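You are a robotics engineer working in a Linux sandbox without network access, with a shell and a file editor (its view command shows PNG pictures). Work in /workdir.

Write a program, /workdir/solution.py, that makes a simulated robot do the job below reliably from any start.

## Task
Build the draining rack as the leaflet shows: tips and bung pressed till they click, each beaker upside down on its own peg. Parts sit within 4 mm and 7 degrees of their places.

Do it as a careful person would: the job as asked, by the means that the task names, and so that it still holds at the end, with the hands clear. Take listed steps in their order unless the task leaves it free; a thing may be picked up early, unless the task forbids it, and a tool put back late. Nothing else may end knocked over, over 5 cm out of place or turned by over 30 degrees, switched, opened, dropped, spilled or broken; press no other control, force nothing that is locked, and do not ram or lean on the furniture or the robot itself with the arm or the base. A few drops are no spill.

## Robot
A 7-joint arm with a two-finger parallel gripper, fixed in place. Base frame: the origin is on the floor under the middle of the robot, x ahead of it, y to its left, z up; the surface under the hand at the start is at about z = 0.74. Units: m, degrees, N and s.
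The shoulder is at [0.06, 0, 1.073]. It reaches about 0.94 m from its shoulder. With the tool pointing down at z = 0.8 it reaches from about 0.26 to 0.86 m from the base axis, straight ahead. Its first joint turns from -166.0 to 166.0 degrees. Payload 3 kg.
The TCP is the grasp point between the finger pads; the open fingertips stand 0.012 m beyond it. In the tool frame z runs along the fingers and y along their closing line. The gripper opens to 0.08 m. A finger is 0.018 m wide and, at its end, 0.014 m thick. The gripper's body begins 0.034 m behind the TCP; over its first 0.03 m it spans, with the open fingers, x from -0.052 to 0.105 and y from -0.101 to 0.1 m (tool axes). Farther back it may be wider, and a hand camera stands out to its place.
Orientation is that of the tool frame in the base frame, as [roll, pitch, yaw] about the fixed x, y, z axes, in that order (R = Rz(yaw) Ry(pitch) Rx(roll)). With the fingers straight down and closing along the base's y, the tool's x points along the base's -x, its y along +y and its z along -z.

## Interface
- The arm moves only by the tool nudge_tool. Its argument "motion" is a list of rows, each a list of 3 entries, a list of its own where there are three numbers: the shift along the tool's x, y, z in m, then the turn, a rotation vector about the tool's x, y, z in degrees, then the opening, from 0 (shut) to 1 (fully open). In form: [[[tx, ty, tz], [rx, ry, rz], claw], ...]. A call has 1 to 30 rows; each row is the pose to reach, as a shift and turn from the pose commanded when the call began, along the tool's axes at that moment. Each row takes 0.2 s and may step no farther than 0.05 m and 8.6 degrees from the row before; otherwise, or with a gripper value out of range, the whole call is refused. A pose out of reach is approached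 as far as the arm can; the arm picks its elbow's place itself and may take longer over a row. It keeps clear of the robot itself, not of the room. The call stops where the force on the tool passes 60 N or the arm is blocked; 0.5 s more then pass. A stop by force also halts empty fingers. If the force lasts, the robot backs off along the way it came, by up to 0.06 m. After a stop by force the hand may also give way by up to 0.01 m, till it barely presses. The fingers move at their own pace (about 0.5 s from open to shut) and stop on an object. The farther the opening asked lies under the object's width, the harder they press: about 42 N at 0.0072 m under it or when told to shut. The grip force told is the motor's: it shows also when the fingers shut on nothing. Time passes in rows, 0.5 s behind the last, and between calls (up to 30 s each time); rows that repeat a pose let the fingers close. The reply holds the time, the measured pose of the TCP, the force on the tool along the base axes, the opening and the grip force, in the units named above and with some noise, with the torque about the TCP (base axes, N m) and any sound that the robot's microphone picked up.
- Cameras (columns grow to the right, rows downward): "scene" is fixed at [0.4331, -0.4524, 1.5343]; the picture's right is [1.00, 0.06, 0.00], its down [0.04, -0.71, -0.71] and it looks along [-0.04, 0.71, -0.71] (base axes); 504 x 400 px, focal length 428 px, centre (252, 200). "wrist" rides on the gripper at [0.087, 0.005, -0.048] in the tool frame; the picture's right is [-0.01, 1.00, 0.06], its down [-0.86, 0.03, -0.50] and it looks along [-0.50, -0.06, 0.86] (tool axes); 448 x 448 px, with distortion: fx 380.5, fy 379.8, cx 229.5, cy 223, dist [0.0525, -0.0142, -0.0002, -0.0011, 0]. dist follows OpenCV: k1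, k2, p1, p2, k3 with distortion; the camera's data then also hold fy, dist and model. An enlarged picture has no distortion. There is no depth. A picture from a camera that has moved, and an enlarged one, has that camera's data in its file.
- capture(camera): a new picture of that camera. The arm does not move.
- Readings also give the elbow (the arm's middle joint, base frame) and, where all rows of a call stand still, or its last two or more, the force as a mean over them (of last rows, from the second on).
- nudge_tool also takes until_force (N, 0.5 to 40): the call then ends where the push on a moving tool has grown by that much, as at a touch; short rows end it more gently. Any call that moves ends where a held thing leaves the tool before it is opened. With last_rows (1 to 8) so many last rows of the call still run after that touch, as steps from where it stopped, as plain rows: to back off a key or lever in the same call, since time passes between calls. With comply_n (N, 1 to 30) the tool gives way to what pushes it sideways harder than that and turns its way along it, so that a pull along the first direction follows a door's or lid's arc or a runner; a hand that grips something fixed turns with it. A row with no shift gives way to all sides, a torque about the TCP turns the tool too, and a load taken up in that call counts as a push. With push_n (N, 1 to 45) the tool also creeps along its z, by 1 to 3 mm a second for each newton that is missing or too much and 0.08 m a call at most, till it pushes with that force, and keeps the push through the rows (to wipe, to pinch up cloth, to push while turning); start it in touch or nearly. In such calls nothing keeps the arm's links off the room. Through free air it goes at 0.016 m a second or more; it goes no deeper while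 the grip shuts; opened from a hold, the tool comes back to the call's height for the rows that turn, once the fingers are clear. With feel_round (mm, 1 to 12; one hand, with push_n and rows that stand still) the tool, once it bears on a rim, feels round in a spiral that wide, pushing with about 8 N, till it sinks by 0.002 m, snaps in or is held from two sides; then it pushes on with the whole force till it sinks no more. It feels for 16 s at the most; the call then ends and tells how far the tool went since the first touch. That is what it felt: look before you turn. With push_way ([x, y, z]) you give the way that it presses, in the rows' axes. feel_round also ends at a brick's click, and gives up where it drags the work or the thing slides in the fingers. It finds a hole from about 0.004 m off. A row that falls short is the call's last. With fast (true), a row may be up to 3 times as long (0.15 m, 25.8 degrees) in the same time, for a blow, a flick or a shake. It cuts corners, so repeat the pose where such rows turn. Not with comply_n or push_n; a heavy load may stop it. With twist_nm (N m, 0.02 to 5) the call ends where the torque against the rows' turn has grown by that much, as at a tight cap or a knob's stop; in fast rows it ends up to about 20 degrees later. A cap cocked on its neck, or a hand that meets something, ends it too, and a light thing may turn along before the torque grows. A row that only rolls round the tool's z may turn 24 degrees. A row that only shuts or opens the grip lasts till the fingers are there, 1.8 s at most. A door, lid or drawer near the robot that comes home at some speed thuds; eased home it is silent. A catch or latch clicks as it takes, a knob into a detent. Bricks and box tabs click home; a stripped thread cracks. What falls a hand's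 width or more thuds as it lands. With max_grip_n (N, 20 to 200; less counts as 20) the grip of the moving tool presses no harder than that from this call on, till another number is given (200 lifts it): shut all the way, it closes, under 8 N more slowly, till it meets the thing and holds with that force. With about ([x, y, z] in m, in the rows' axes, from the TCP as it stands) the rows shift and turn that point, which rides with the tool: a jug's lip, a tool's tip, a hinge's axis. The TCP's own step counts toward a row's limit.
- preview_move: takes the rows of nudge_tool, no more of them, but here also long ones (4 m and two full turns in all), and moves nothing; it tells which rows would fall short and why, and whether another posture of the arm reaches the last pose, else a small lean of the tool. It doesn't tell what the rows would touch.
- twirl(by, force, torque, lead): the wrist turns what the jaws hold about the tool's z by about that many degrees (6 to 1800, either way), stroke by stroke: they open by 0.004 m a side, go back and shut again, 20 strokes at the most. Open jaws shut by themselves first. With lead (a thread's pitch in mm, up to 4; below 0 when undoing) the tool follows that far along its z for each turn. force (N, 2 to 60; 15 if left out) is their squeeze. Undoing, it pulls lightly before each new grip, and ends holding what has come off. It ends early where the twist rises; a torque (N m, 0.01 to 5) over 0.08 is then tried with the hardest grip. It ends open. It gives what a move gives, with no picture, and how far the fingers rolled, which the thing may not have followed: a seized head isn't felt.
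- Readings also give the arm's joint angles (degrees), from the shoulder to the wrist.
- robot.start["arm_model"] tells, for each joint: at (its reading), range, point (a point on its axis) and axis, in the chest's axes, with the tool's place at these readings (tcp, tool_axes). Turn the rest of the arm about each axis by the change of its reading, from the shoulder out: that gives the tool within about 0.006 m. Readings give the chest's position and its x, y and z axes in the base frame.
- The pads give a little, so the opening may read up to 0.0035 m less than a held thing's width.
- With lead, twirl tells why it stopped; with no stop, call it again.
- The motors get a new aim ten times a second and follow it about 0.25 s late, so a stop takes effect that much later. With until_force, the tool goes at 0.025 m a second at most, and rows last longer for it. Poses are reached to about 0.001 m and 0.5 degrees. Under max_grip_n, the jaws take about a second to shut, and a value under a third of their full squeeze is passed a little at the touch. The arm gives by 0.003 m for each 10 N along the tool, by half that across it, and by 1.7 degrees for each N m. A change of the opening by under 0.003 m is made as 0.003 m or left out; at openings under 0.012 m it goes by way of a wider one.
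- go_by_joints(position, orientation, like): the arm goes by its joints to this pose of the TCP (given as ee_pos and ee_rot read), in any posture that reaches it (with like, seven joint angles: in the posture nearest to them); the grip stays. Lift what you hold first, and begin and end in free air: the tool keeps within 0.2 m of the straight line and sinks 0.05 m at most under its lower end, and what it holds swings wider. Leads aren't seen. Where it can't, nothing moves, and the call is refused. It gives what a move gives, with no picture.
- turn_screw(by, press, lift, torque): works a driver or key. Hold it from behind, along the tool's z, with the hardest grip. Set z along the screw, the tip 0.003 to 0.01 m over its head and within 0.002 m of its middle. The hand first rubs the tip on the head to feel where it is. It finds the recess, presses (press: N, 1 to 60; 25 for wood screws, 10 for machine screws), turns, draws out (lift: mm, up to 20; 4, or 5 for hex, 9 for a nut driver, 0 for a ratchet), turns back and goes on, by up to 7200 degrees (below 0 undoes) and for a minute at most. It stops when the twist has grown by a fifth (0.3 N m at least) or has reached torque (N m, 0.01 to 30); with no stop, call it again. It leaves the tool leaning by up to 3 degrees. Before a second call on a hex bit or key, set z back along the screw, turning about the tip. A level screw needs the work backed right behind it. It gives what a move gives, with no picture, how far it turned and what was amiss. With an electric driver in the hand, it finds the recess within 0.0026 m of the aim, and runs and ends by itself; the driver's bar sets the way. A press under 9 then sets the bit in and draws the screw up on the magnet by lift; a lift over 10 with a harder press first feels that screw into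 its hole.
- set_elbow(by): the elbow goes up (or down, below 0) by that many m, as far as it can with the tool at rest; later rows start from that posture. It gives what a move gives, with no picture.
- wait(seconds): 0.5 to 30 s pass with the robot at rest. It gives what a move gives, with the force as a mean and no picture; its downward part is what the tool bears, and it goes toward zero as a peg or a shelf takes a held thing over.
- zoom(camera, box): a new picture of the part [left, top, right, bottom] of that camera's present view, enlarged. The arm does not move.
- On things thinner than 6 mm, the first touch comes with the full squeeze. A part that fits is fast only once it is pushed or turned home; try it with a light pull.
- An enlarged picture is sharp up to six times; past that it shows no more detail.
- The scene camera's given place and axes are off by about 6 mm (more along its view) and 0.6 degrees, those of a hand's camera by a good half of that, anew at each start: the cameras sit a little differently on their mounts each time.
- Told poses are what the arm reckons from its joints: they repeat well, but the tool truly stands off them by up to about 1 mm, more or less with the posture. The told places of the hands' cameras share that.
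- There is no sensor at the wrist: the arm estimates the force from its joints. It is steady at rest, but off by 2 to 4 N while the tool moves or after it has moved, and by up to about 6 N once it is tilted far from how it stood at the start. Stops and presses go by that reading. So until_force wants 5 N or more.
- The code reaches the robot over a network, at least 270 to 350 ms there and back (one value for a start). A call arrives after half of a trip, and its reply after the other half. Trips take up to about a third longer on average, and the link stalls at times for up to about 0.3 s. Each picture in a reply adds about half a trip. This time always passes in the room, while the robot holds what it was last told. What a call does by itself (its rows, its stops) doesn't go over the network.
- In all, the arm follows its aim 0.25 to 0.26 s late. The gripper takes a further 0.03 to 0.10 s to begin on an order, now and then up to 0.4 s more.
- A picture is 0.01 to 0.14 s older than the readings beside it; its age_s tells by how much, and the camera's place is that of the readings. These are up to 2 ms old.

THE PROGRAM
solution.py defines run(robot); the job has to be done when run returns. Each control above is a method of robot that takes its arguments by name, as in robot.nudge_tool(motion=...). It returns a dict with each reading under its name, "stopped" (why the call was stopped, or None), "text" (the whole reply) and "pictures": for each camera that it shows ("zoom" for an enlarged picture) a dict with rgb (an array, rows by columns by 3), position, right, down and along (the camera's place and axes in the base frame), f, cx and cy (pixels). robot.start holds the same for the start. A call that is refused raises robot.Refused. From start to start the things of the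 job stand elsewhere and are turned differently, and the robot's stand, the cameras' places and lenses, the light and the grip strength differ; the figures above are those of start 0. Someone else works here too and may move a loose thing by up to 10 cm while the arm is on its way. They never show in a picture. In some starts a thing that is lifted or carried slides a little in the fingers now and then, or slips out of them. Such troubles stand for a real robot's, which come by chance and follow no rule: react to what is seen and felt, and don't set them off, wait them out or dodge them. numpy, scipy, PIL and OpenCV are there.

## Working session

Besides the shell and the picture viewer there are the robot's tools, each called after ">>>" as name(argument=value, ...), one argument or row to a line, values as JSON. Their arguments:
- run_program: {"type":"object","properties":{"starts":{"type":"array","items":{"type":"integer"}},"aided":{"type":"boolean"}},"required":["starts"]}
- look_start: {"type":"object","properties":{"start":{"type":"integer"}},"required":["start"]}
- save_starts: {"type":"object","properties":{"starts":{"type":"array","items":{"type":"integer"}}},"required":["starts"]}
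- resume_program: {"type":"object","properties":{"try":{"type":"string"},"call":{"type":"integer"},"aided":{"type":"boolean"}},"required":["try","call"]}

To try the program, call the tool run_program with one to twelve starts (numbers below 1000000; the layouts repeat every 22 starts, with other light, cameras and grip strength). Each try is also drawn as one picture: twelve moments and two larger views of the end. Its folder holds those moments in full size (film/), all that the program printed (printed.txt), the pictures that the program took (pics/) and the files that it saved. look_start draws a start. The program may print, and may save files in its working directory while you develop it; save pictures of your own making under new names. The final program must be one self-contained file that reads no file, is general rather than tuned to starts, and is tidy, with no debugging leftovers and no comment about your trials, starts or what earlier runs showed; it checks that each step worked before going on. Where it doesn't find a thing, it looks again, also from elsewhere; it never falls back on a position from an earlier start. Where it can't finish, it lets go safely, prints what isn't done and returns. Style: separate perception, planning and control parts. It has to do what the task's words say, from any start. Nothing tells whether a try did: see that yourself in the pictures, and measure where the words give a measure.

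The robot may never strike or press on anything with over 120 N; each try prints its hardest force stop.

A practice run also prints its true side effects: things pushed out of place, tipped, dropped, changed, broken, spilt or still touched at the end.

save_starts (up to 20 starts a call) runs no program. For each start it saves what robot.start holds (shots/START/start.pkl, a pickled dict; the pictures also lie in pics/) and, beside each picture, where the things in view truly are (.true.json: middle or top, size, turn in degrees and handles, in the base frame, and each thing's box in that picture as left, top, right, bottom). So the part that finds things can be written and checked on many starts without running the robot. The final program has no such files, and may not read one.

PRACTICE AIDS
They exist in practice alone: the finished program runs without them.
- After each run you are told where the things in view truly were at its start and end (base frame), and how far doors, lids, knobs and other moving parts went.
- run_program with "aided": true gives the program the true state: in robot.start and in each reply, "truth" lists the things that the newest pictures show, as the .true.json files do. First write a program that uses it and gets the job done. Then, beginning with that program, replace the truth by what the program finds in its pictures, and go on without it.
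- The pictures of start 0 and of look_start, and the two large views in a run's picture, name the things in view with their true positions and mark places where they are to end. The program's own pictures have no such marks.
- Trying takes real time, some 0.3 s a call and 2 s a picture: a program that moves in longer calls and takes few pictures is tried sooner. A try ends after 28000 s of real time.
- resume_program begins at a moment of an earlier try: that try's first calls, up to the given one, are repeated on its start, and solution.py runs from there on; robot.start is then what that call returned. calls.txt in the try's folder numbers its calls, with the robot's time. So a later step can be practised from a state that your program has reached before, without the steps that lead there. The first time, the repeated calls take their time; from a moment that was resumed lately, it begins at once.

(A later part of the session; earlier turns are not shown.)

```bash
cd /workdir && cat src/30_*.py
```

```text
# ======================================================================================
# Perception: pictures and model fitting
# ======================================================================================

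DIRECTIONS = 8


@dataclass(eq=False)
class Thing:
    """Quality is the share of its outline that met edges; sightings count how often all of it was in view."""
    shape: Shape
    pose: np.ndarray
    kind: Kind = None
    quality: float = 0.0
    sightings: float = 0.0
    hue: float = 0.0

    @property
    def middle(self):
        return apply(self.pose, self.shape.middle)

    @property
    def top(self):
        return apply(self.pose, self.shape.high * Z)

    @property
    def corners(self):
        return apply(self.pose, self.shape.corners)

    def moved(self, motion):
        return replace(self, pose=motion @ self.pose)

    def overlaps(self, other):
        return np.linalg.norm(self.middle - other.middle) < self.shape.radius + other.shape.radius and any(
            a.shape.encloses(apply(inverse(a.pose) @ b.pose, b.shape.skin), 0.5 * MM).mean() > 0.25
            for a, b in ((self, other), (other, self)))


def tool_pose(reading):
    return frame(reading["ee_pos"], Rotation.from_euler("xyz", reading["ee_rot"], degrees=True).as_matrix())


def camera_pose(picture):
    axes = np.array([picture["right"], picture["down"], picture["along"]]).T
    return frame(picture["position"], Rotation.from_matrix(axes).as_matrix())


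def tones(rgb):
    """Log brightness and two colour differences, which don't depend on the exposure."""
    mix = np.float32([(1 / 3, 1 / 3, 1 / 3), (0.707, -0.707, 0), (0.408, 0.408, -0.816)])
    return np.log(np.float32(rgb) + 8) @ mix.T


class Camera:
    """What has been learnt about the wrist camera: the error of its mount and its colour cast."""

    def __init__(self, start):
        self.told = inverse(tool_pose(start)) @ camera_pose(start["pictures"]["wrist"])
        self.error = np.eye(4)
        self.cast = np.zeros(2)

    @property
    def in_tool(self):
        return self.told @ self.error


class View:
    """One undistorted picture of the wrist camera."""

    def __init__(self, picture, camera, opening):
        self.rgb, self.camera, self.opening = np.asarray(picture["rgb"]), camera, opening
        self.f, self.centre = picture["f"], np.array([picture["cx"], picture["cy"]]) - 0.5
        self.told, self.size = camera_pose(picture), np.array(self.rgb.shape[1::-1])
        if "dist" in picture:
            lens, ideal = (np.array([(self.f, 0, self.centre[0]), (0, fy, self.centre[1]), (0, 0, 1)])
                           for fy in (picture["fy"], self.f))
            maps = cv2.initUndistortRectifyMap(lens, np.float64(picture["dist"]), None, ideal, self.size, cv2.CV_32FC1)
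            self.rgb = cv2.remap(self.rgb, *maps, cv2.INTER_CUBIC, borderMode=cv2.BORDER_REPLICATE)

    @property
    def pose(self):
        return self.told @ self.camera.error

    @property
    def tool(self):
        return self.told @ inverse(self.camera.told)

    def pixels(self, local):
        return self.centre + self.f * local[..., :2] / np.maximum(local[..., 2:], 1e-3)

    def project(self, points):
        return self.pixels(apply(inverse(self.pose), points))

    def sample(self, layer, pixels):
        columns, rows = np.moveaxis(np.clip(np.rint(pixels), 0, self.size - 1).astype(int), -1, 0)
        return layer[rows, columns]

    @cached_property
    def clear(self):
        """Which pixels are away from the border and not covered by the fingers."""
        mask = np.zeros(self.rgb.shape[:2], np.uint8)
        mask[6:-6, 6:-6] = 1
        for side, (low, high) in itertools.product((1, -1), [((-10.5, -1, -14), (10.5, 16, 13.5)),
                                                             ((-12, 5, -14), (12, 20, -6)),
                                                             ((-13, 6, -34), (13, 28, -14))]):
            corners = (np.array(list(itertools.product(*zip(low, high)))) * MM + Y * self.opening / 2) * (1, side, 1)
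            pixels = self.pixels(apply(inverse(self.camera.in_tool), corners))
            cv2.fillConvexPoly(mask, cv2.convexHull(np.int32(pixels)), 0)
        return mask > 0

    def shows(self, pixels):
        return self.sample(self.clear, pixels)

    def colours(self):
        """Tones with the picture's own brightness and the camera's cast taken out."""
        colours = tones(cv2.GaussianBlur(self.rgb, (0, 0), 1.0))
        return colours - np.float32([np.median(colours[::4, ::4, 0]), *self.camera.cast])

    @cached_property
    def tints(self):
        light, red, yellow = cv2.split(self.colours())
        strength, hue = cv2.cartToPolar(red, yellow, angleInDegrees=True)
        return {"pale": (strength < 0.12) & (light > -0.3), "grey": strength < 0.17,
                "dark": (strength < 0.17) & (light < -0.3), "vivid": strength > 0.11,
                "teal": (strength > 0.14) & (hue > 175) & (hue < 232)}

    @cached_property
    def slopes(self):
        """Gradients of brightness and colour along both picture axes, in 1/64 of the picture's grain."""
        logs = np.log(np.float32(self.rgb) + 40)
        red, green, blue = cv2.split(cv2.GaussianBlur(logs, (0, 0), 1.2))
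        layers = cv2.merge([cv2.GaussianBlur(logs.mean(axis=2), (0, 0), 0.9),
                            1.5 * (red - green), 1.5 * (blue - (red + green) / 2)])
        slopes = [cv2.Scharr(layers, cv2.CV_32F, *order, scale=1 / 32) for order in ((1, 0), (0, 1))]
        grain = max(np.median(np.linalg.norm(slopes[0][::3, ::3], axis=2)), 0.002)
        return [np.int16(slope * (64 / grain)) for slope in slopes]

    def edge_peaks(self, pixels, normals, reach):
        """Along each normal: where edges cross it, how distinct they are (0 to 1) and how strong."""
        offsets = np.arange(-np.ceil(reach) - 1, np.ceil(reach) + 2)
        spots = np.float32(pixels[:, None] + offsets[:, None] * normals[:, None])
        right, down = (cv2.remap(slope, spots, None, cv2.INTER_LINEAR) / np.float32(64) for slope in self.slopes)
        nx, ny = np.float32(normals.T[:, :, None, None])
        across = ((right * nx + down * ny) ** 2).sum(axis=2)
        aligned = (across / ((right ** 2 + down ** 2).sum(axis=2) + 1e-9))[:, 1:-1]
        strength = np.sqrt(across)
        before, here, after = strength[:, :-2], strength[:, 1:-1], strength[:, 2:]
        peak = (here > before) & (here >= after)
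        places = offsets[1:-1] + peak * 0.5 * (before - after) / np.minimum(before - 2 * here + after, -1e-6)
        return places, peak * here ** 3 / (here ** 3 + 2.5 ** 3) * aligned ** 3, here

    def edge_maps(self, tint=None):
        """One layer for each direction, high near edges of that direction that border on the tint."""
        right, down = (np.float32(slope) / 64 for slope in self.slopes)
        xx, xy, yy = (np.einsum("ijk,ijk->ij", a, b) for a, b in ((right, right), (right, down), (down, down)))
        block = np.ones((3, 3), np.uint8)
        allowed = self.clear * (cv2.dilate(np.uint8(self.tints[tint]), block, iterations=2) if tint else np.uint8(1))
        layers = []
        for c, s, _ in np.float32([toward(180 * k / DIRECTIONS) for k in range(DIRECTIONS)]):
            across = c * c * xx + 2 * c * s * xy + s * s * yy
            distinct = across / (across + 4 ** 2) * (across / (xx + yy + 1e-6)) ** 2 * allowed
            layers.append(cv2.blur(cv2.dilate(distinct, block), (3, 3)) - 0.7 * cv2.blur(distinct, (25, 25)))
        return np.int8(100 * np.stack(layers))


def hidden_by(things, eye, points):
    """Which of the points are hidden from the eye behind one of the things."""
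    hidden = np.zeros(len(points), bool)
    rays = unit(points - eye)
    for thing in things:
        to_middle = thing.middle - eye
        near = ~hidden & (to_middle @ to_middle - (rays @ to_middle) ** 2 < thing.shape.radius ** 2)
        if near.any():
            to_thing = inverse(thing.pose)
            hidden[near] = thing.shape.hides(apply(to_thing, eye), apply(to_thing, points[near]))
    return hidden


def outline(shape, view, to_camera, others=()):
    """The shape's visible edge points, with their pixels, edge normals and pixels per mm."""
    points, tangents = shape.outline(inverse(to_camera)[:3, 3])
    local = apply(to_camera, points)
    pixels = view.pixels(local)
    normals = unit(view.pixels(apply(to_camera, points + 1e-4 * tangents)) - pixels)[:, ::-1] * (1, -1)
    seen = view.shows(pixels)
    seen[seen] = ~hidden_by(others, view.pose[:3, 3], apply(view.pose, local[seen]))
    return points[seen], pixels[seen], normals[seen], view.f * MM / local[seen, 2]


def fit(shape, views, to_camera, spread, reaches, others=(), start=None):
    """Pulls a shape's outline onto the edges in the views, looking less far (mm) in each round.

    to_camera(x, view) places the shape for the parameters x, which are expected within spread of
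    zero. Returns them, the share of the outline that lies on edges, and the number of its points.
    """
    spread = np.float64(spread)
    x = np.zeros(len(spread)) if start is None else start
    for reach in reaches:
        tracks = []
        for view in views:
            points, pixels, normals, scale = outline(shape, view, to_camera(x, view), others)
            if len(points) >= 5:
                moved = [view.pixels(apply(to_camera(x + step, view), points)) for step in np.diag(spread * 1e-3)]
                slopes = ((np.array(moved) - pixels) * normals).sum(axis=2).T * 1e3
                tracks.append((slopes, scale, *view.edge_peaks(pixels, normals, max(reach * scale.max(), 3))))
        if not tracks:
            return x, 0.0, 0
        move = np.zeros(len(x))
        for blur in reach * np.array([0.5, 0.5, 0.4, 0.3, 0.25, 0.2]):
            matrix, vector, found = np.eye(len(x)), -x / spread, []
            for slopes, scale, places, distinct, strength in tracks:
                width = np.maximum(blur * scale, 0.8)
                near = distinct * np.exp(-0.5 * ((places - (slopes @ move)[:, None]) / width[:, None]) ** 2)
                pull = near * np.sqrt(strength)
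                aims = (pull * places).sum(axis=1) / (pull.sum(axis=1) + 1e-12)
                found.append(near.max(axis=1))
                weights = found[-1] / (found[-1] + 0.3) / (2 * width) ** 2
                matrix = matrix + slopes.T @ (weights[:, None] * slopes)
                vector = vector + slopes.T @ (weights * aims)
            move = np.linalg.solve(matrix, vector)
        x = x + move * spread
    found = np.concatenate(found)
    return x, found.mean(), len(found)


def views_of(thing, views):
    """Those views in whose field the thing may lie."""
    def in_field(view):
        local = apply(inverse(view.pose), thing.middle)
        margin = view.f * thing.shape.radius / max(local[2], 0.02)
        return np.all(np.abs(view.pixels(local) - view.size / 2) < view.size / 2 + margin)
    return [view for view in views if in_field(view)]


def refined(thing, views, others=(), spread=(4, 4, 3, 1, 1, 4), reaches=(5, 2.5, 1.2), axes=None):
    """The thing at the nearby pose that fits the views best; spread is in mm along and degrees about the axes."""
    axes = frame(thing.middle) if axes is None else axes

    def pose(x):
        return axes @ frame(x[:3] * MM, turn(x[3:])) @ inverse(axes) @ thing.pose
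    x, quality, count = fit(thing.shape, views_of(thing, views), lambda x, view: inverse(view.pose) @ pose(x),
                            spread, reaches, [other for other in others if other is not thing])
    return replace(thing, pose=pose(x), quality=quality, sightings=count / thing.shape.usual_outline)


def surface_pixels(thing, view, others=()):
    """Pixels at which the view shows the thing's surface."""
    eye = view.pose[:3, 3]
    points, normals = apply(thing.pose, thing.shape.skin), thing.shape.skin_normals @ thing.pose[:3, :3].T
    points = points[np.einsum("ij,ij->i", unit(eye - points), normals) > 0.3]
    pixels = view.project(points[~hidden_by([thing, *others], eye, points)])
    return pixels[view.shows(pixels)]


def tinted_share(thing, views, others=()):
    hits = [view.sample(view.tints[thing.kind.tint], surface_pixels(thing, view, others))
            for view in views_of(thing, views)]
    return sum(map(np.sum, hits)) / max(sum(map(len, hits)), 1)


def mean_hue(thing, views, others=()):
    colours = [view.sample(view.colours(), surface_pixels(thing, view, others)) for view in views_of(thing, views)]
    return heading(np.median(np.concatenate(colours)[:, 1:], axis=0))


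def candidates(shape, tint, views, spots, rests, count, tile=0.08):
    """Tries each rest pose on each spot; returns the poses whose outlines meet the most edges."""
    maps = [view.edge_maps(tint) for view in views]
    busy, seen = np.zeros((2, len(spots)))
    for view, layers in zip(views, maps):
        pixels = view.project(spots + np.mean([apply(rest, shape.middle) for rest in rests], axis=0))
        window = int(2 * shape.radius * view.f / (view.pose[2, 3] - spots[0, 2])) + 1
        edges = cv2.boxFilter(np.float32(layers.max(axis=0) > 45), -1, (window, window), normalize=False)
        busy += view.shows(pixels) & (view.sample(edges, pixels) > 2 * window)
        seen += view.shows(pixels)
    spots = spots[busy > 0.6 * seen]
    _, tiles = np.unique(spots[:, :2] // tile, axis=0, return_inverse=True)
    best, choice = np.zeros(len(spots)), np.zeros(len(spots), int)
    for members in (np.flatnonzero(tiles == k) for k in np.unique(tiles)):
        centre = spots[members].mean(axis=0)
        column = np.concatenate([spots[members[::7]], spots[members[::7]] + shape.high * Z])
        shares = np.array([view.shows(view.project(column)).mean() for view in views])
        chosen = [k for k in np.argsort(-shares)[:4] if shares[k] > 0.2]
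        for number, rest in enumerate(rests):
            total, weight = np.zeros((2, len(members)))
            for view, layers in ((views[k], maps[k]) for k in chosen):
                to_camera = inverse(view.pose) @ shifted(rest, centre)
                points, tangents = shape.outline(inverse(to_camera)[:3, 3], 48)
                local = apply(to_camera, points)
                along = view.pixels(apply(to_camera, points + 1e-4 * tangents)) - view.pixels(local)
                layer = np.rint((heading(along.T) + 90) * DIRECTIONS / 180).astype(int) % DIRECTIONS
                lens = np.array([(view.f, 0, view.centre[0] + 0.5), (0, view.f, view.centre[1] + 0.5), Z])
                offsets = lens @ ((spots[members] - centre) @ view.pose[:3, :3]).T
                u, v, depth = np.float32(lens @ local.T)[:, :, None] + np.float32(offsets)[:, None]
                columns, rows = (np.int32(np.clip(a / depth, 0, n - 1)) for a, n in zip((u, v), view.size.tolist()))
                shown = view.clear[rows, columns]
                total += (layers[layer[:, None], rows, columns] * shown).sum(axis=0) / 100 / (len(points) + 1)
                weight += shown.sum(axis=0) / (len(points) + 1)
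            score = total / (weight + 0.5)
            better = score > best[members]
            best[members[better]], choice[members[better]] = score[better], number
    poses = []
    while len(poses) < count and best.max(initial=0) > 0.15:
        k = best.argmax()
        poses.append(shifted(rests[choice[k]], spots[k]))
        best[np.linalg.norm(spots - spots[k], axis=1) < 10 * MM] = 0
    return poses


def spot_rack(view, level):
    """The rack's pose and scale from the pattern of its dark holes, with the holes that were seen."""
    eye, way = view.pose[:3, 3], view.pose[:3, 2]
    plane = grid(eye + way * (level + 30 * MM - eye[2]) / way[2], 0.35, MM)
    pixels = np.float32(view.project(plane))
    light = cv2.GaussianBlur(cv2.remap(tones(view.rgb)[:, :, 0], pixels, None, cv2.INTER_LINEAR), (0, 0), 0.7)
    ring = np.uint8(np.abs(np.linalg.norm(grid(np.zeros(3), 7, 1), axis=2) - 6.7) < 0.5)
    depth = cv2.GaussianBlur(cv2.erode(light, ring) - light, (0, 0), 1.0) * view.shows(pixels)
    peaks = (depth == cv2.dilate(depth, np.ones((13, 13)))) & (depth > 0.17)
    darkest = np.argsort(-depth[peaks])[:40]
    blobs, pixels, depth = (layer[peaks][darkest] for layer in (plane @ (1, 1j, 0), pixels, depth))
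    holes = np.array([(*at, 31) for at in PEG_SOCKETS] + [(*at, 29) for at in HOOP_SOCKETS] + [(143, -44, 24)]) * MM
    pattern = holes @ (1, 1j, 0)
    best, result = 0, None
    for a, b in ((0, 3), (1, 3), (5, 2), (9, 1), (9, 0), (4, 1)):
        similarities = (blobs[None] - blobs[:, None]) / (pattern[b] - pattern[a])
        for i, j in np.argwhere(np.abs(np.abs(similarities) - 1) < 0.15):
            misses = np.abs((blobs[i] + similarities[i, j] * (pattern - pattern[a]))[:, None] - blobs)
            met = misses.min(axis=1) < 4 * MM
            score = depth[misses.argmin(axis=1)[met]].sum()
            if met.sum() >= 7 and score > best:
                origin = blobs[i] - similarities[i, j] * pattern[a]
                pose = frame((origin.real, origin.imag, level), turn(Z * np.angle(similarities[i, j], deg=True)))
                best, result = score, (pose, holes[met], pixels[misses.argmin(axis=1)[met]])
    return result


def calibrate(camera, views, level):
    """Finds the rack's pose, the size of the kit and the camera's mounting error together."""
    sightings = [(view, *found) for view in views if (found := spot_rack(view, level))]
    if len(sightings) < 2:
        return None

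    def rack_pose(x):
        return sightings[0][1] @ frame(x[:3] * MM, turn(Z * x[3]))

    def error(x):
        return frame(x[5:8] * MM, turn(x[8:]))

    def to_camera(x, view):
        return inverse(view.told @ error(x)) @ rack_pose(x) @ np.diag([1 + x[4]] * 3 + [1])

    def misses(x):
        return np.concatenate([x / spread] + [(view.pixels(apply(to_camera(x, view), holes)) - pixels).ravel()
                                              for view, _, holes, pixels in sightings])
    spread = np.array([20, 20, 20, 3, 0.06, 4, 4, 4, 0.4, 0.4, 0.4])
    x = least_squares(misses, np.zeros(11), loss="soft_l1", x_scale=spread).x
    x, quality, _ = fit(Shape(RACK, spacing=2.5), views, to_camera, spread, (4, 2.5, 1.5, 1.2), start=x)
    camera.error = error(x)
    return Thing(Shape(RACK, 1 + x[4], 2.5), rack_pose(x), quality=quality), 1 + x[4]
```

```bash
cd /workdir && cat src/40_*.py
```

```text
# ======================================================================================
# Perception: what is where
# ======================================================================================

LEAST_QUALITY = 0.3


def rest_poses(kind):
    """The ways in which a part stands upright; a hoop leans in its holders."""
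    yaws = [0] if kind.round else range(0, 180, 9)
    leans = (-6, 0, 6) if kind.name == "hoop" else (0,)
    return [frame(Z * 2 * MM, turn(Z * yaw) @ turn(Y * lean)) for yaw in yaws for lean in leans]


def track_held(held, view):
    """A held part, given in the tool frame, as the view shows it; it may have slid or swung between the pads."""
    tool = view.tool
    axes = frame(tool[:3, 3], tool_rotation(heading(tool[:3, 1]) - 90))

    def best(slips, spread):
        starts = (axes @ frame(MM * np.array([x, 0, z]), turn(Y * swing)) @ inverse(axes) for x, z, swing in slips)
        return max((refined(held.moved(start @ tool), [view], (), spread, (4, 2.5, 2), axes) for start in starts),
                   key=lambda thing: thing.quality)
    steady = best([(0, 0, 0)], (0.5, 0.6, 0.3, 0.4, 0.5, 0.6))
    slid = best([(0, z, 0) for z in range(-4, 17, 4)], (0.4, 0.6, 3, 0.4, 0.7, 0.6))
    swung = best(itertools.product((0, -5, 5), (0, 6), range(-20, 21, 10)), (2, 0.6, 3, 0.7, 5, 1))
    note('hand', held.kind.name, 'w %.1f' % (view.opening * 1000), *['| %s q %.2f' % (dpose(held.pose, inverse(tool) @ t.pose), t.quality) for t in (steady, slid, swung)])  # DEV
    scores = [steady.quality, slid.quality - 0.04, swung.quality - 0.14]
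    return (steady, slid, swung)[np.argmax(scores)].moved(inverse(tool))


class Scene:
    """The rack, the leaflet, the rims of the trays and all parts, loose or fitted."""

    def __init__(self, rack, scale, shoulder):
        self.rack, self.level, self.shoulder = rack, rack.pose[2, 3], shoulder
        self.kinds = {kind.name: replace(kind, scale=scale) for kind in PARTS}
        self.leaflet, self.hues = None, []
        self.loose, self.fitted, self.leans = [], {}, np.zeros((len(PEG_SOCKETS), 3))
        self.rims, self.surveyed = np.empty((0, 3)), rack.corners[:, :2]

    def things(self, without=()):
        return [thing for thing in (self.rack, self.leaflet, *self.loose, *self.fitted.values())
                if thing and thing not in without]

    def spots(self, centre, reach):
        spots = grid((*centre[:2], self.level), reach, 4 * MM).reshape(-1, 3)
        distances = np.linalg.norm((spots - self.shoulder)[:, :2], axis=1)
        return spots[(distances > 0.25) & (distances < 1.0) & (np.linalg.norm((spots - centre)[:, :2], axis=1) < reach)]

    def bare(self, spots, radius):
        """Which spots are surely on the table, with neither a rim nor a thing within the radius."""
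        known = np.vstack([self.surveyed, apply(self.leaflet.pose, self.leaflet.shape.skin)[:, :2]])
        taken = np.vstack([self.rims, *(apply(thing.pose, thing.shape.cloud[::20]) for thing in self.things())])
        return (Delaunay(known).find_simplex(spots[:, :2]) >= 0) & (cKDTree(taken[:, :2]).query(spots[:, :2])[0] > radius)

    def missing(self, kind):
        return len(kind.seats) - sum(thing.kind is kind for thing in self.things())

    def seat(self, kind, number):
        """The pose that a part has to get."""
        seat = self.rack.pose @ frame(np.array(kind.seats[number]) * kind.mm)
        return turned(seat, self.leans[number], self.pivot(number)) if kind.wobbles else seat

    def pivot(self, number):
        return apply(self.rack.pose, np.array([*PEG_SOCKETS[number], PEG_PIVOT]) * self.kinds["peg"].mm)

    def note_lean(self, part, number):
        """Takes the lean of a peg from a sighting of it, of its tip or of its beaker."""
        axis = part.pose[:3, 2] if part.kind.name == "beaker" else unit(part.top - self.pivot(number))
        lean = np.degrees(np.cross(Z, axis))
        self.leans[number] = unit(lean) * min(np.linalg.norm(lean), PEG_PLAY)
        for (_, place), other in self.fitted.items():
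            if other.kind.wobbles and place == number and other is not part:
                other.pose = self.seat(other.kind, number)

    def misfit(self, part, number):
        """How far a part is beside and above its seat, and by how many degrees it is tilted or turned."""
        if part.kind.wobbles:
            self.note_lean(part, number)
        error = inverse(self.seat(part.kind, number)) @ part.pose
        x, y, z = apply(error, part.shape.middle) - part.shape.middle
        twist = 0 if part.kind.round else wrapped(heading(error[:3, 0]), 180)
        return np.hypot(x, y), z, np.hypot(angle_between(error[:3, 2], Z), twist)

    def sits(self, part, number):
        beside, above, angle = self.misfit(part, number)
        return np.hypot(beside, above) < 3.5 * MM and angle < 6 and (above < 2 * MM or not part.kind.press)

    def confirms(self, thing, views, replaced=None):
        """Whether a fitted thing met enough edges, and has the colour that it should have."""
        others = self.things([thing, replaced])
        return thing.quality > LEAST_QUALITY and (not thing.kind or tinted_share(thing, views, others) > 0.4)

    def update(self, part, views):
        """Fits a part to the views again, also starting from leaning poses; tells whether it is still there."""
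        leans = [0 * X] + [7 * toward(angle) for angle in range(0, 360, 60) if part.shape.high[2] > 0.05]
        fits = [refined(replace(part, pose=turned(part.pose, lean)), views, self.things([part]), (3, 3, 2, 3, 3, 4))
                for lean in leans]
        fresh = max(fits, key=lambda thing: thing.quality + 0.02 * (thing is fits[0]))
        if fresh.sightings > 0.2 and self.confirms(fresh, views, part):
            part.pose, part.quality = fresh.pose, fresh.quality
            return True
        return False

    def drop_absent(self, views):
        """Forgets the loose parts whose places are in plain view and empty; returns them."""
        fits = [(part, refined(part, views, self.things(), (2, 2, 1, 1, 1, 2), (4, 1.5))) for part in self.loose]
        absent = [part for part, fresh in fits if fresh.sightings > 0.6 and not self.confirms(fresh, views, part)]
        self.loose = [part for part in self.loose if part not in absent]
        return absent

    def track_rack(self, views, guesses=(), held=()):
        """Follows the rack, which slides easily, with all that is on it; tells whether it was made out."""
        others = [*self.things([self.rack]), *held]
        last = shifted(self.rack.pose, Z * (self.level - self.rack.pose[2, 3]))
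        starts = [(last, (3, 1.5, 1))] + [(pose, (12, 7, 4, 2, 1)) for pose in (last, *guesses)]
        fits = [refined(replace(self.rack, pose=pose), views, others, (3, 3, 0.5, 0.01, 0.01, 1), reaches)
                for pose, reaches in starts]
        best = max(fits, key=lambda thing: thing.quality)
        note('rack', dpose(self.rack.pose, best.pose), 'q %.2f s %.2f' % (best.quality, best.sightings))  # DEV
        if best.quality < 0.42:
            return False
        motion = best.pose @ inverse(self.rack.pose)
        for thing in (self.rack, *self.fitted.values()):
            thing.pose = motion @ thing.pose
        return True

    def find_rack(self, views):
        """Finds the rack again after it has been moved."""
        rests = [frame(rotation=turn(Z * yaw) @ self.rack.pose[:3, :3]) for yaw in range(-40, 41, 2)]
        plain = Shape(RACK[:-5], self.kinds["peg"].scale, 2.5)
        return self.track_rack(views, candidates(plain, None, views, self.spots(self.rack.middle, 0.16), rests, 8))

    def find_leaflet(self, views):
        """Finds the leaflet by its plan of the finished rack, and reads the beakers' colours off it."""
        facing = heading(self.shoulder - self.rack.middle)
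        rests = [frame(Z * LEAFLET_FOOT, turn(Z * (facing + 90 + yaw)) @ turn(X * LEAFLET_SLOPE))
                 for yaw in range(-72, 73, 8)]
        panel, sheet = Shape(PANEL), Shape(LEAFLET, spacing=3)
        found = [refined(Thing(panel, pose), views, spread=(4, 4, 1, 0.3, 0.3, 5))
                 for pose in candidates(panel, "vivid", views, self.spots(self.rack.middle, 0.6), rests, 8)]
        found = [refined(Thing(sheet, thing.pose), views, spread=(3, 3, 1, 0.5, 0.5, 2), reaches=(8, 4, 2))
                 for thing in found if thing.quality > 0.45]
        if found:
            self.leaflet = max(found, key=lambda thing: thing.quality)
            discs = [Thing(Shape([Piece([(5, 0, 0), (4, 0.1, 0), (0, 0.1, 0)], at=(*at, 0))]), self.leaflet.pose)
                     for at in PANEL_DISCS]
            self.hues = [mean_hue(disc, views) for disc in discs]

    def find_parts(self, kinds, views, spots, rests=rest_poses):
        """Adds the parts of these kinds that are still missing and show on one of the spots."""
        known, found = self.things(), []
        for kind in kinds:
            for pose in candidates(kind.shape, kind.tint, views, spots, rests(kind), 2 * len(kind.seats) + 6):
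                part = refined(Thing(kind.shape, pose, kind), views, known, (4, 4, 2, 4, 4, 5), (6, 4, 2.5, 1.2))
                tinted = min(tinted_share(part, views, known) / 0.7, 1)
                found.append((part.quality * tinted * min(part.sightings / 2, 1), part))
        for score, part in sorted(found, key=lambda entry: -entry[0]):
            if score > LEAST_QUALITY and self.missing(part.kind) and not any(map(part.overlaps, self.things())):
                part.hue = mean_hue(part, views, self.things())
                self.loose.append(part)
                self.surveyed = np.vstack([self.surveyed, part.corners[:, :2]])
        self.found = found  # DEV

    def find_rims(self, views):
        """Finds long straight edges near the table top: the rims of the trays and the table's own edges."""
        plane = grid(self.rack.pose[:3, 3] + Z * 7 * MM, 0.62, 2 * MM)
        votes, seen = np.zeros((2, *plane.shape[:2]), np.float32)
        for view in views:
            bare = np.uint8(view.clear)
            for thing in self.things():
                cv2.fillConvexPoly(bare, cv2.convexHull(np.int32(view.project(thing.corners).clip(-9999, 9999))), 0)
            bare = cv2.erode(bare, np.ones((7, 7)))
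            edges = np.uint8(np.linalg.norm(np.float32(np.dstack(view.slopes)), axis=2) > 3.5 * 64)
            pixels = view.project(plane)
            votes += view.sample(cv2.morphologyEx(edges, cv2.MORPH_CLOSE, np.ones((3, 3))) & bare, pixels)
            seen += view.sample(bare, pixels)
        votes, seen = np.float32(votes > 0.6 * seen), np.float32(seen > 0)
        rims = np.zeros(votes.shape, np.uint8)
        for angle in range(0, 180, 2):
            end = np.rint(32 * toward(angle)[:2]).astype(int)
            line = cv2.line(np.zeros((65, 65), np.uint8), 32 - end, 32 + end, 1)
            for_it, in_all = (cv2.filter2D(layer, -1, line / line.sum()) for layer in (votes, seen))
            rims |= cv2.dilate(np.uint8((for_it > 0.93 * in_all) & (in_all > 0.55)), line)
        inset = cv2.GaussianBlur(np.float32(rims), (0, 0), 2.0)
        self.rims = plane[(inset > 0.3) & (inset > 0.93 * cv2.dilate(inset, np.ones((3, 3))))]
```

```bash
cd /workdir && cat src/50_*.py src/60_*.py
```

```text
# ======================================================================================
# Planning
# ======================================================================================

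FULL_OPENING = 80 * MM
PLAY = 9 * MM


def tool_rotation(yaw, pitch=0.0):
    """Fingers down and the camera looking along the yaw; a pitch swings the fingers toward the camera."""
    return turn(Z * yaw) @ np.diag([-1.0, 1.0, -1.0]) @ turn(Y * pitch)


def box_points(low, high, spacing):
    axes = [np.linspace(a, b, int(np.ceil((b - a) / spacing)) + 1) for a, b in zip(low, high)]
    points = np.stack(np.meshgrid(*axes), axis=-1).reshape(-1, 3)
    return points[np.any((points == low) | (points == high), axis=1)] * MM


FINGER = np.vstack([box_points((-9, 0, -12), (9, 14, 12), 2), box_points((-11, 5, -34), (11, 27, -10), 3)])
HAND = np.vstack([box_points((-22, -102, -58), (22, 102, -34), 5), box_points((-33, -104, -105), (33, 104, -58), 7),
                  box_points((-53, -18, -85), (-22, 18, -38), 5), box_points((22, -26, -90), (116, 32, -33), 5),
                  box_points((-50, -50, -250), (50, 50, -105), 14)])


def finger_points(opening):
    finger = FINGER + Y * opening / 2
    return np.vstack([finger, finger * (1, -1, 1)])


def body_points(opening, held=None):
    """Points on the hand, on the fingers and on what they hold, in the tool frame."""
    load = [held.corners, apply(held.pose, held.shape.skin)] if held else []
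    return np.vstack([HAND, finger_points(opening), *load])


class Kinematics:
    def __init__(self, start):
        model = start["arm_model"]
        chest = frame(start["chest position"], np.array(start["chest axes"]).T)
        self.rest, self.limits = np.array(model["at"]), np.array(model["range"])
        self.points = apply(chest, model["point"])
        self.axes = unit(np.array(model["axis"]) @ chest[:3, :3].T)
        self.tool = chest @ frame(model["tcp"], Rotation.from_matrix(np.array(model["tool_axes"]).T).as_matrix())
        self.shoulder = self.points[0]

    def forward(self, joints):
        """The tool's pose, and a point and the direction of each joint's axis."""
        pose, lines = np.eye(4), []
        for point, axis, angle in zip(self.points, self.axes, joints - self.rest):
            lines.append((apply(pose, point), pose[:3, :3] @ axis))
            rotation = turn(axis * angle)
            pose = pose @ frame(point - rotation @ point, rotation)
        return pose @ self.tool, np.array(lines)

    def path(self, start, end):
        """The tool's poses while all joints turn evenly from one posture to another."""
        steps = int(np.abs(np.subtract(end, start)).max() / 2) + 2
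        return [self.forward(joints)[0] for joints in np.linspace(start, end, steps)]

    def solve(self, pose, reserve=6.0):
        """Joint angles for the pose with the elbow up and well inside all limits, or None."""
        bearing = heading(pose[:3, 3] - self.shoulder)
        joints = np.array([bearing, 20, 0, 100, 0, 60, wrapped(bearing + 135 - heading(pose[:3, 1])) - 45])
        for _ in range(20):
            tool, lines = self.forward(joints)
            error = np.r_[(pose - tool)[:3, 3], 0.2 * cv2.Rodrigues(pose[:3, :3] @ tool[:3, :3].T)[0].ravel()]
            if np.linalg.norm(error) < 1e-4:
                joints[6] = wrapped(joints[6] + 45) - 45
                inside = np.all((joints > self.limits[:, 0] + 5 + reserve) & (joints < self.limits[:, 1] - 5 - reserve))
                return joints if inside and joints[3] > 30 + reserve and joints[5] > 5 + reserve else None
            slopes = np.c_[np.cross(lines[:, 1], tool[:3, 3] - lines[:, 0]), 0.2 * lines[:, 1]].T
            slopes[:, 2] = 0
            step = np.degrees(slopes.T @ np.linalg.solve(slopes @ slopes.T + 1e-5 * np.eye(6), error))
            joints = joints + step * min(1, 25 / np.abs(step).max())
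        return None


class Relief:
    """Height maps of the things round a place, grown by each of some margins (mm)."""

    def __init__(self, things, floor, centre, reach=0.25, step=1, margins=(1, 2, 3, 5, 8, 12, 17)):
        self.corner, self.step, self.margins = centre[:2] - reach, step * MM, margins
        self.size = int(2 * reach / self.step)
        heights = np.full((self.size, self.size), floor, np.float32)
        for thing in things:
            if gap(thing.middle, centre) < 1.5 * reach + thing.shape.radius:
                points = apply(thing.pose, thing.shape.cloud)
                np.maximum.at(heights, self.cells(points), np.float32(points[:, 2]))
        heights[[0, -1]] = heights[:, [0, -1]] = floor
        discs = [np.uint8(np.linalg.norm(grid(np.zeros(3), m // step, 1), axis=2) < m // step + 0.5) for m in margins]
        self.layers = [cv2.dilate(heights, disc) + margin * MM for disc, margin in zip(discs, margins)]

    def cells(self, points):
        return tuple(np.clip((points[:, :2] - self.corner) / self.step, 0, self.size - 1).astype(int).T)

    def room(self, points):
        """The widest margin by which the points clear everything, also on their way straight up."""
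        cells = self.cells(points)
        return max((m for m, layer in zip(self.margins, self.layers) if np.all(points[:, 2] > layer[cells])), default=0)


@dataclass
class Transfer:
    """How to move a part: the tool's pose in the part's frame, and the part's pose at the end."""
    part: Thing
    grip: np.ndarray
    width: float
    goal: np.ndarray
    cost: float


class Planner:
    def __init__(self, kinematics, camera, scene):
        self.kinematics, self.camera, self.scene = kinematics, camera, scene

    def overview(self, margin, without=()):
        return Relief(self.scene.things(without), self.scene.level + 15 * MM, self.scene.rack.middle, 0.8, 5, (margin,))

    def is_free(self, pose, held=None):
        """Whether the hand can get to this pose and has plenty of room there."""
        body = body_points(FULL_OPENING, held)
        return self.kinematics.solve(pose) is not None and self.overview(55).room(apply(pose, body)) > 0

    def route(self, start, goal, body, margin):
        """Poses from above the start to above the goal along which the body's points keep the margin."""
        relief, shoulder = self.overview(margin), self.kinematics.shoulder

        def moved(pose, height, reach):
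            outward = (pose[:3, 3] - shoulder) * (1, 1, 0)
            return shifted(pose, Z * max(height - pose[2, 3], 0) - unit(outward) * max(gap(outward, 0 * Z) - reach, 0))

        def clear(poses):
            return all(relief.room(apply(pose, body)) for pose in poses)

        lowest = min(start[2, 3], goal[2, 3])
        options = itertools.product(np.arange(0, 0.46, 0.015), (1.0, 0.7, 0.6, 0.5))
        for rise, reach in sorted(options, key=lambda option: option[0] - 0.2 * option[1]):
            corners = [moved(pose, lowest + rise, r) for pose, r in ((start, 1), (start, reach), (goal, reach), (goal, 1))]
            if not clear(corners):
                continue
            corners = corners[:1] + [b for a, b in zip(corners, corners[1:]) if not np.allclose(a, b)]
            joints = [self.kinematics.solve(pose, 0.0) for pose in corners]
            if any(angles is None for angles in joints):
                continue
            legs = list(map(self.kinematics.path, joints, joints[1:]))
            if all(map(clear, legs)):
                return legs
        return None

    def viewpoint(self, thing, unlike, distances=(0.26, 0.33, 0.42)):
        """A free pose that shows as much as possible of the thing, from another side than the given pose does."""
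        relief, others = self.overview(30), self.scene.things([thing])
        body = body_points(FULL_OPENING)
        old_way = thing.middle - (unlike @ self.camera.in_tool)[:3, 3]
        options = []
        for yaw, tilt, distance in itertools.product(range(0, 360, 20), (10, 25, 38), distances):
            pose = looking_at(self.camera, thing.middle, yaw, tilt, distance)
            if relief.room(apply(pose, body)):
                eye = (pose @ self.camera.in_tool)[:3, 3]
                points = apply(thing.pose, thing.shape.outline(apply(inverse(thing.pose), eye), 30)[0])
                spread = min(angle_between(old_way, thing.middle - eye), 45) / 45
                turning = difference(pose, unlike)[1] / 360
                options.append((1.5 * hidden_by(others, eye, points).mean() - spread + turning + 2 * distance, pose))
        options.sort(key=lambda option: option[0])
        return next((pose for _, pose in options if self.kinematics.solve(pose) is not None), None)

    def crowding(self, tool, opening, relief, floor):
        """A cost for how little room the hand has in this pose."""
        fingers = apply(tool, finger_points(opening))
        if fingers[:, 2].min() < floor + 1.5 * MM:
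            return np.inf
        hand = apply(tool, HAND)
        finger_room = relief.room(fingers)
        hand_room = min(relief.room(hand), (hand[:, 2].min() - self.scene.level) / MM - 10)
        if finger_room < 1 or hand_room < 3:
            return np.inf
        cost = 6 * max(1 - finger_room / 8, 0) ** 2 + 8 * max(1 - hand_room / 17, 0) ** 2
        low = fingers[fingers[:, 2] < self.scene.level + 12 * MM, :2]
        rims = self.scene.rims[np.abs(self.scene.rims - tool[:3, 3]).max(axis=1) < 0.07, :2]
        if len(low) and len(rims):
            cost += np.sqrt(np.exp(-(cKDTree(low).query(rims)[0] / (3 * MM)) ** 2).sum())
        return cost

    def best_spin(self, kind, pose, grip, opening, relief, floor, rise, like=None):
        """Of the part's equivalent poses the one in which the grip is easiest, and its cost."""
        options = []
        for spin in range(0, 360, 10 if kind.round else 180):
            spun = pose @ frame(rotation=turn(Z * spin))
            tool = spun @ grip
            slant = angle_between(tool[:3, 2], -Z)
            if slant < 75 and abs(tool[2, 1]) < 0.35:
                easiest = tool_rotation(heading(tool[:3, 3] - self.kinematics.shoulder) + 45)
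                turning = difference(tool, frame(rotation=easiest) if like is None else like)[1]
                options.append((self.crowding(tool, opening, relief, floor) + (slant / 30) ** 2 + turning / 300, spun))
        for cost, spun in sorted(options, key=lambda option: option[0]):
            if cost < np.inf and all(self.kinematics.solve(shifted(spun @ grip, Z * up)) is not None for up in (0, rise)):
                return cost, spun
        return np.inf, None

    def transfer(self, part, goal, like=None, without=(), limit=np.inf):
        """The easiest way to take the part where it is and to set it down at the goal, or None."""
        kind, others = part.kind, self.scene.things([part, *without])
        here, there = (Relief(others, 0, pose[:3, 3]) for pose in (part.pose, goal))
        floor, best = part.corners[:, 2].min(), Transfer(part, None, 0, goal, limit)
        pitches = (0, 10, -10, 20, -20, 30, -30, 40, 47)
        for pitch, hold, flip in itertools.product(pitches, kind.holds, (0, 180)):
            grip = frame(np.array(hold.at) * kind.mm, tool_rotation(hold.yaw + flip, pitch))
            width, cost = hold.width * kind.mm, hold.cost + abs(pitch) / 20
            if cost + (pitch / 30) ** 2 >= best.cost or (flip and not any(hold.at[:2])):
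                continue
            taking, start = self.best_spin(kind, part.pose, grip, width + PLAY, here, floor, 0.13, like)
            if cost + taking < best.cost:
                setting, end = self.best_spin(kind, goal, grip, width + PLAY, there, self.scene.level, 0.1)
                if cost + taking + setting < best.cost:
                    best = Transfer(part, inverse(part.pose) @ start @ grip, width, end @ inverse(start) @ part.pose,
                                    cost + taking + setting)
        return best if best.cost < limit else None

    def reorient(self, held, goal, width):
        """The equivalent of the goal that suits the way in which a part now sits in the hand, or None."""
        there = Relief(self.scene.things(), 0, goal[:3, 3])
        return self.best_spin(held.kind, goal, inverse(held.pose), width + PLAY, there, self.scene.level, 0.1)[1]

    def fingertips_on(self, part):
        """The pose in which the shut fingers stand on top of a part."""
        relief = Relief(self.scene.things([part]), 0, part.top)
        poses = [frame(part.top + Z * 12 * MM, tool_rotation(yaw)) for yaw in range(0, 360, 15)]
        return min(poses, key=lambda pose: (self.kinematics.solve(pose) is None,
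                                            self.crowding(pose, 0, relief, self.scene.level)))

    def blocker(self, part, goal, cost):
        """The loose part whose removal helps most to get at this one, if it helps much."""
        near = sorted((other for other in self.scene.loose if other is not part and other.kind.stands
                       and gap(other.middle, part.middle) < 0.14), key=lambda other: gap(other.middle, part.middle))
        for count in (1, 2, 3):
            plans = [(plan.cost, group[0]) for group in itertools.combinations(near[:5], count)
                     if (plan := self.transfer(part, goal, without=group, limit=min(cost - 4, 4 + 2 * count)))]
            if plans or cost < np.inf:
                return min(plans, key=lambda plan: plan[0])[1] if plans else None
        return None

    def parking(self, part):
        """A transfer of the part to a flat spot where it is in nobody's way."""
        scene = self.scene
        spots = scene.spots(part.middle, 0.5)[::5]
        spots = spots[scene.bare(spots, part.shape.high[0] + 12 * MM)]
        cost = np.linalg.norm(spots - part.middle, axis=1)
        for other in scene.loose:
            if other is not part:
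                wanted = 0.15 if other.shape.high[2] < part.shape.high[2] - 0.025 else 0.11
                cost += 20 * np.maximum(wanted - np.linalg.norm((spots - other.middle)[:, :2], axis=1), 0)
        cost += 10 * np.maximum(np.linalg.norm((spots - scene.shoulder)[:, :2], axis=1) - 0.76, 0)
        plans = []
        while len(plans) < 6 and np.isfinite(cost).any():
            k = cost.argmin()
            plan = self.transfer(part, frame(spots[k] + Z * 2 * MM))
            plans.append((cost[k] + plan.cost / 5 if plan else np.inf, plan))
            cost[np.linalg.norm(spots - spots[k], axis=1) < 0.03] = np.inf
        return min(plans, key=lambda entry: entry[0], default=(0, None))[1]


def looking_at(camera, target, yaw, tilt, distance):
    """The tool pose in which the camera sees the target along the yaw, tilted up from straight down."""
    position, way = camera.in_tool[:3, 3], camera.in_tool[:3, 2]
    rotation = tool_rotation(yaw, heading((way[2], -way[0])) - tilt)
    return frame(target - rotation @ (position + distance * way), rotation)
# ======================================================================================
# Control
# ======================================================================================

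ROW_TIME, MOST_ROWS = 0.2, 30
AFTER_CLICK, HARDEST_PRESS = 28, 55


class Setback(Exception):
    """A step did not go as planned."""


class Arm:
    """Moves the tool to poses in the base frame, and keeps track of the pose last commanded."""

    def __init__(self, robot, camera):
        self.robot, self.camera, self.reading = robot, camera, robot.start
        self.kinematics = Kinematics(robot.start)
        self.aim, self.opening = self.pose, self.width

    @property
    def pose(self):
        return tool_pose(self.reading)

    @property
    def width(self):
        return self.reading["grip_width"]

    @property
    def clicked(self):
        return any(sound in self.reading.get("heard", "") for sound in ("snap", "click"))

    def look(self):
        return View(self.robot.capture(camera="wrist")["pictures"]["wrist"], self.camera, self.width)

    def send(self, poses, **options):
        """Runs one row for each pose; tells whether the tool got through them without a stop."""
        for first in range(0, len(poses), MOST_ROWS):
            chunk = poses[first:first + MOST_ROWS]
            steps = [inverse(self.aim) @ pose for pose in chunk]
            claw = float(np.clip(self.opening / FULL_OPENING, 0, 1))
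            rows = [[step[:3, 3].tolist(), turn_vector(step[:3, :3]).tolist(), claw] for step in steps]
            self.reading = self.robot.nudge_tool(motion=rows, **options)
            distance, angle = difference(self.pose, chunk[-1])
            on_course = not self.reading["stopped"] and distance < 1.5 * MM and angle < 0.7
            self.aim = chunk[-1] if on_course else self.pose
            if self.reading["stopped"]:
                return False
        return True

    def follow(self, path, speed=0.22, **options):
        """Goes along the poses, gently at both ends."""
        path = [self.aim, *path]
        spans = [max(distance / speed, angle / 40, 1e-9) for distance, angle in map(difference, path, path[1:])]
        total, ramp = sum(spans), min(0.4, sum(spans))
        times = np.linspace(0, total + ramp, int(np.ceil((total + ramp) / ROW_TIME)) + 1)[1:]
        done = sum(sign * np.maximum(times - begin, 0) ** 2 for sign, begin in ((1, 0), (-1, ramp), (-1, total)))
        places = np.interp(done / (2 * ramp), np.r_[0, np.cumsum(spans)], np.arange(len(path))) * (1 - 1e-9)
        return self.send([between(path[int(place)], path[int(place) + 1], place % 1) for place in places], **options)

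    def move(self, *path, **options):
        if not self.follow(path, **options):
            raise Setback(f"the arm was stopped: {self.reading['stopped']}")

    def swing(self, path):
        """Goes by the joints to the end of a path through free air, which also sets the elbow upright."""
        goal, joints = path[-1], self.kinematics.solve(path[-1], 0.0)
        angles = Rotation.from_matrix(goal[:3, :3]).as_euler("xyz", degrees=True)
        try:
            self.reading = self.robot.go_by_joints(position=goal[:3, 3].tolist(), orientation=angles.tolist(),
                                                   like=joints.tolist())
        except self.robot.Refused:
            self.move(*path)
        self.aim = self.pose if self.reading["stopped"] else goal
        if self.reading["stopped"]:
            raise Setback(f"the arm was stopped: {self.reading['stopped']}")

    def grip(self, opening, **options):
        self.opening = opening
        self.send([self.aim] * 2, **options)

    def feel_for_hole(self):
        """Rubs the held part on the rim under it till it sinks."""
        way = self.aim[:3, :3].T @ -Z
        self.send([self.aim] * 3, push_n=10, push_way=way.tolist(), feel_round=3)
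        self.aim = self.pose

    def press(self, force, travel):
        """Bears straight down till the force or the travel is reached; tells whether something clicked."""
        rest, clicked = self.pose, self.clicked
        for _ in range(12):
            felt, moved = np.array(self.reading["force"]), (self.pose - rest)[:3, 3]
            missing = (AFTER_CLICK if clicked else force) - felt[2]
            if missing < 4 or -moved[2] > travel:
                break
            relief = (0.1 * MM * felt - moved) * (1, 1, 0)
            goal = shifted(self.aim, relief - Z * min(0.35 * missing, 6) * MM)
            through = self.send([between(self.aim, goal, share) for share in (1 / 3, 2 / 3, 1)])
            clicked |= self.clicked
            if not through:
                break
            self.aim = goal
        self.follow([frame(self.pose[:3, 3], self.aim[:3, :3])], speed=0.05)
        return clicked or self.clicked
```

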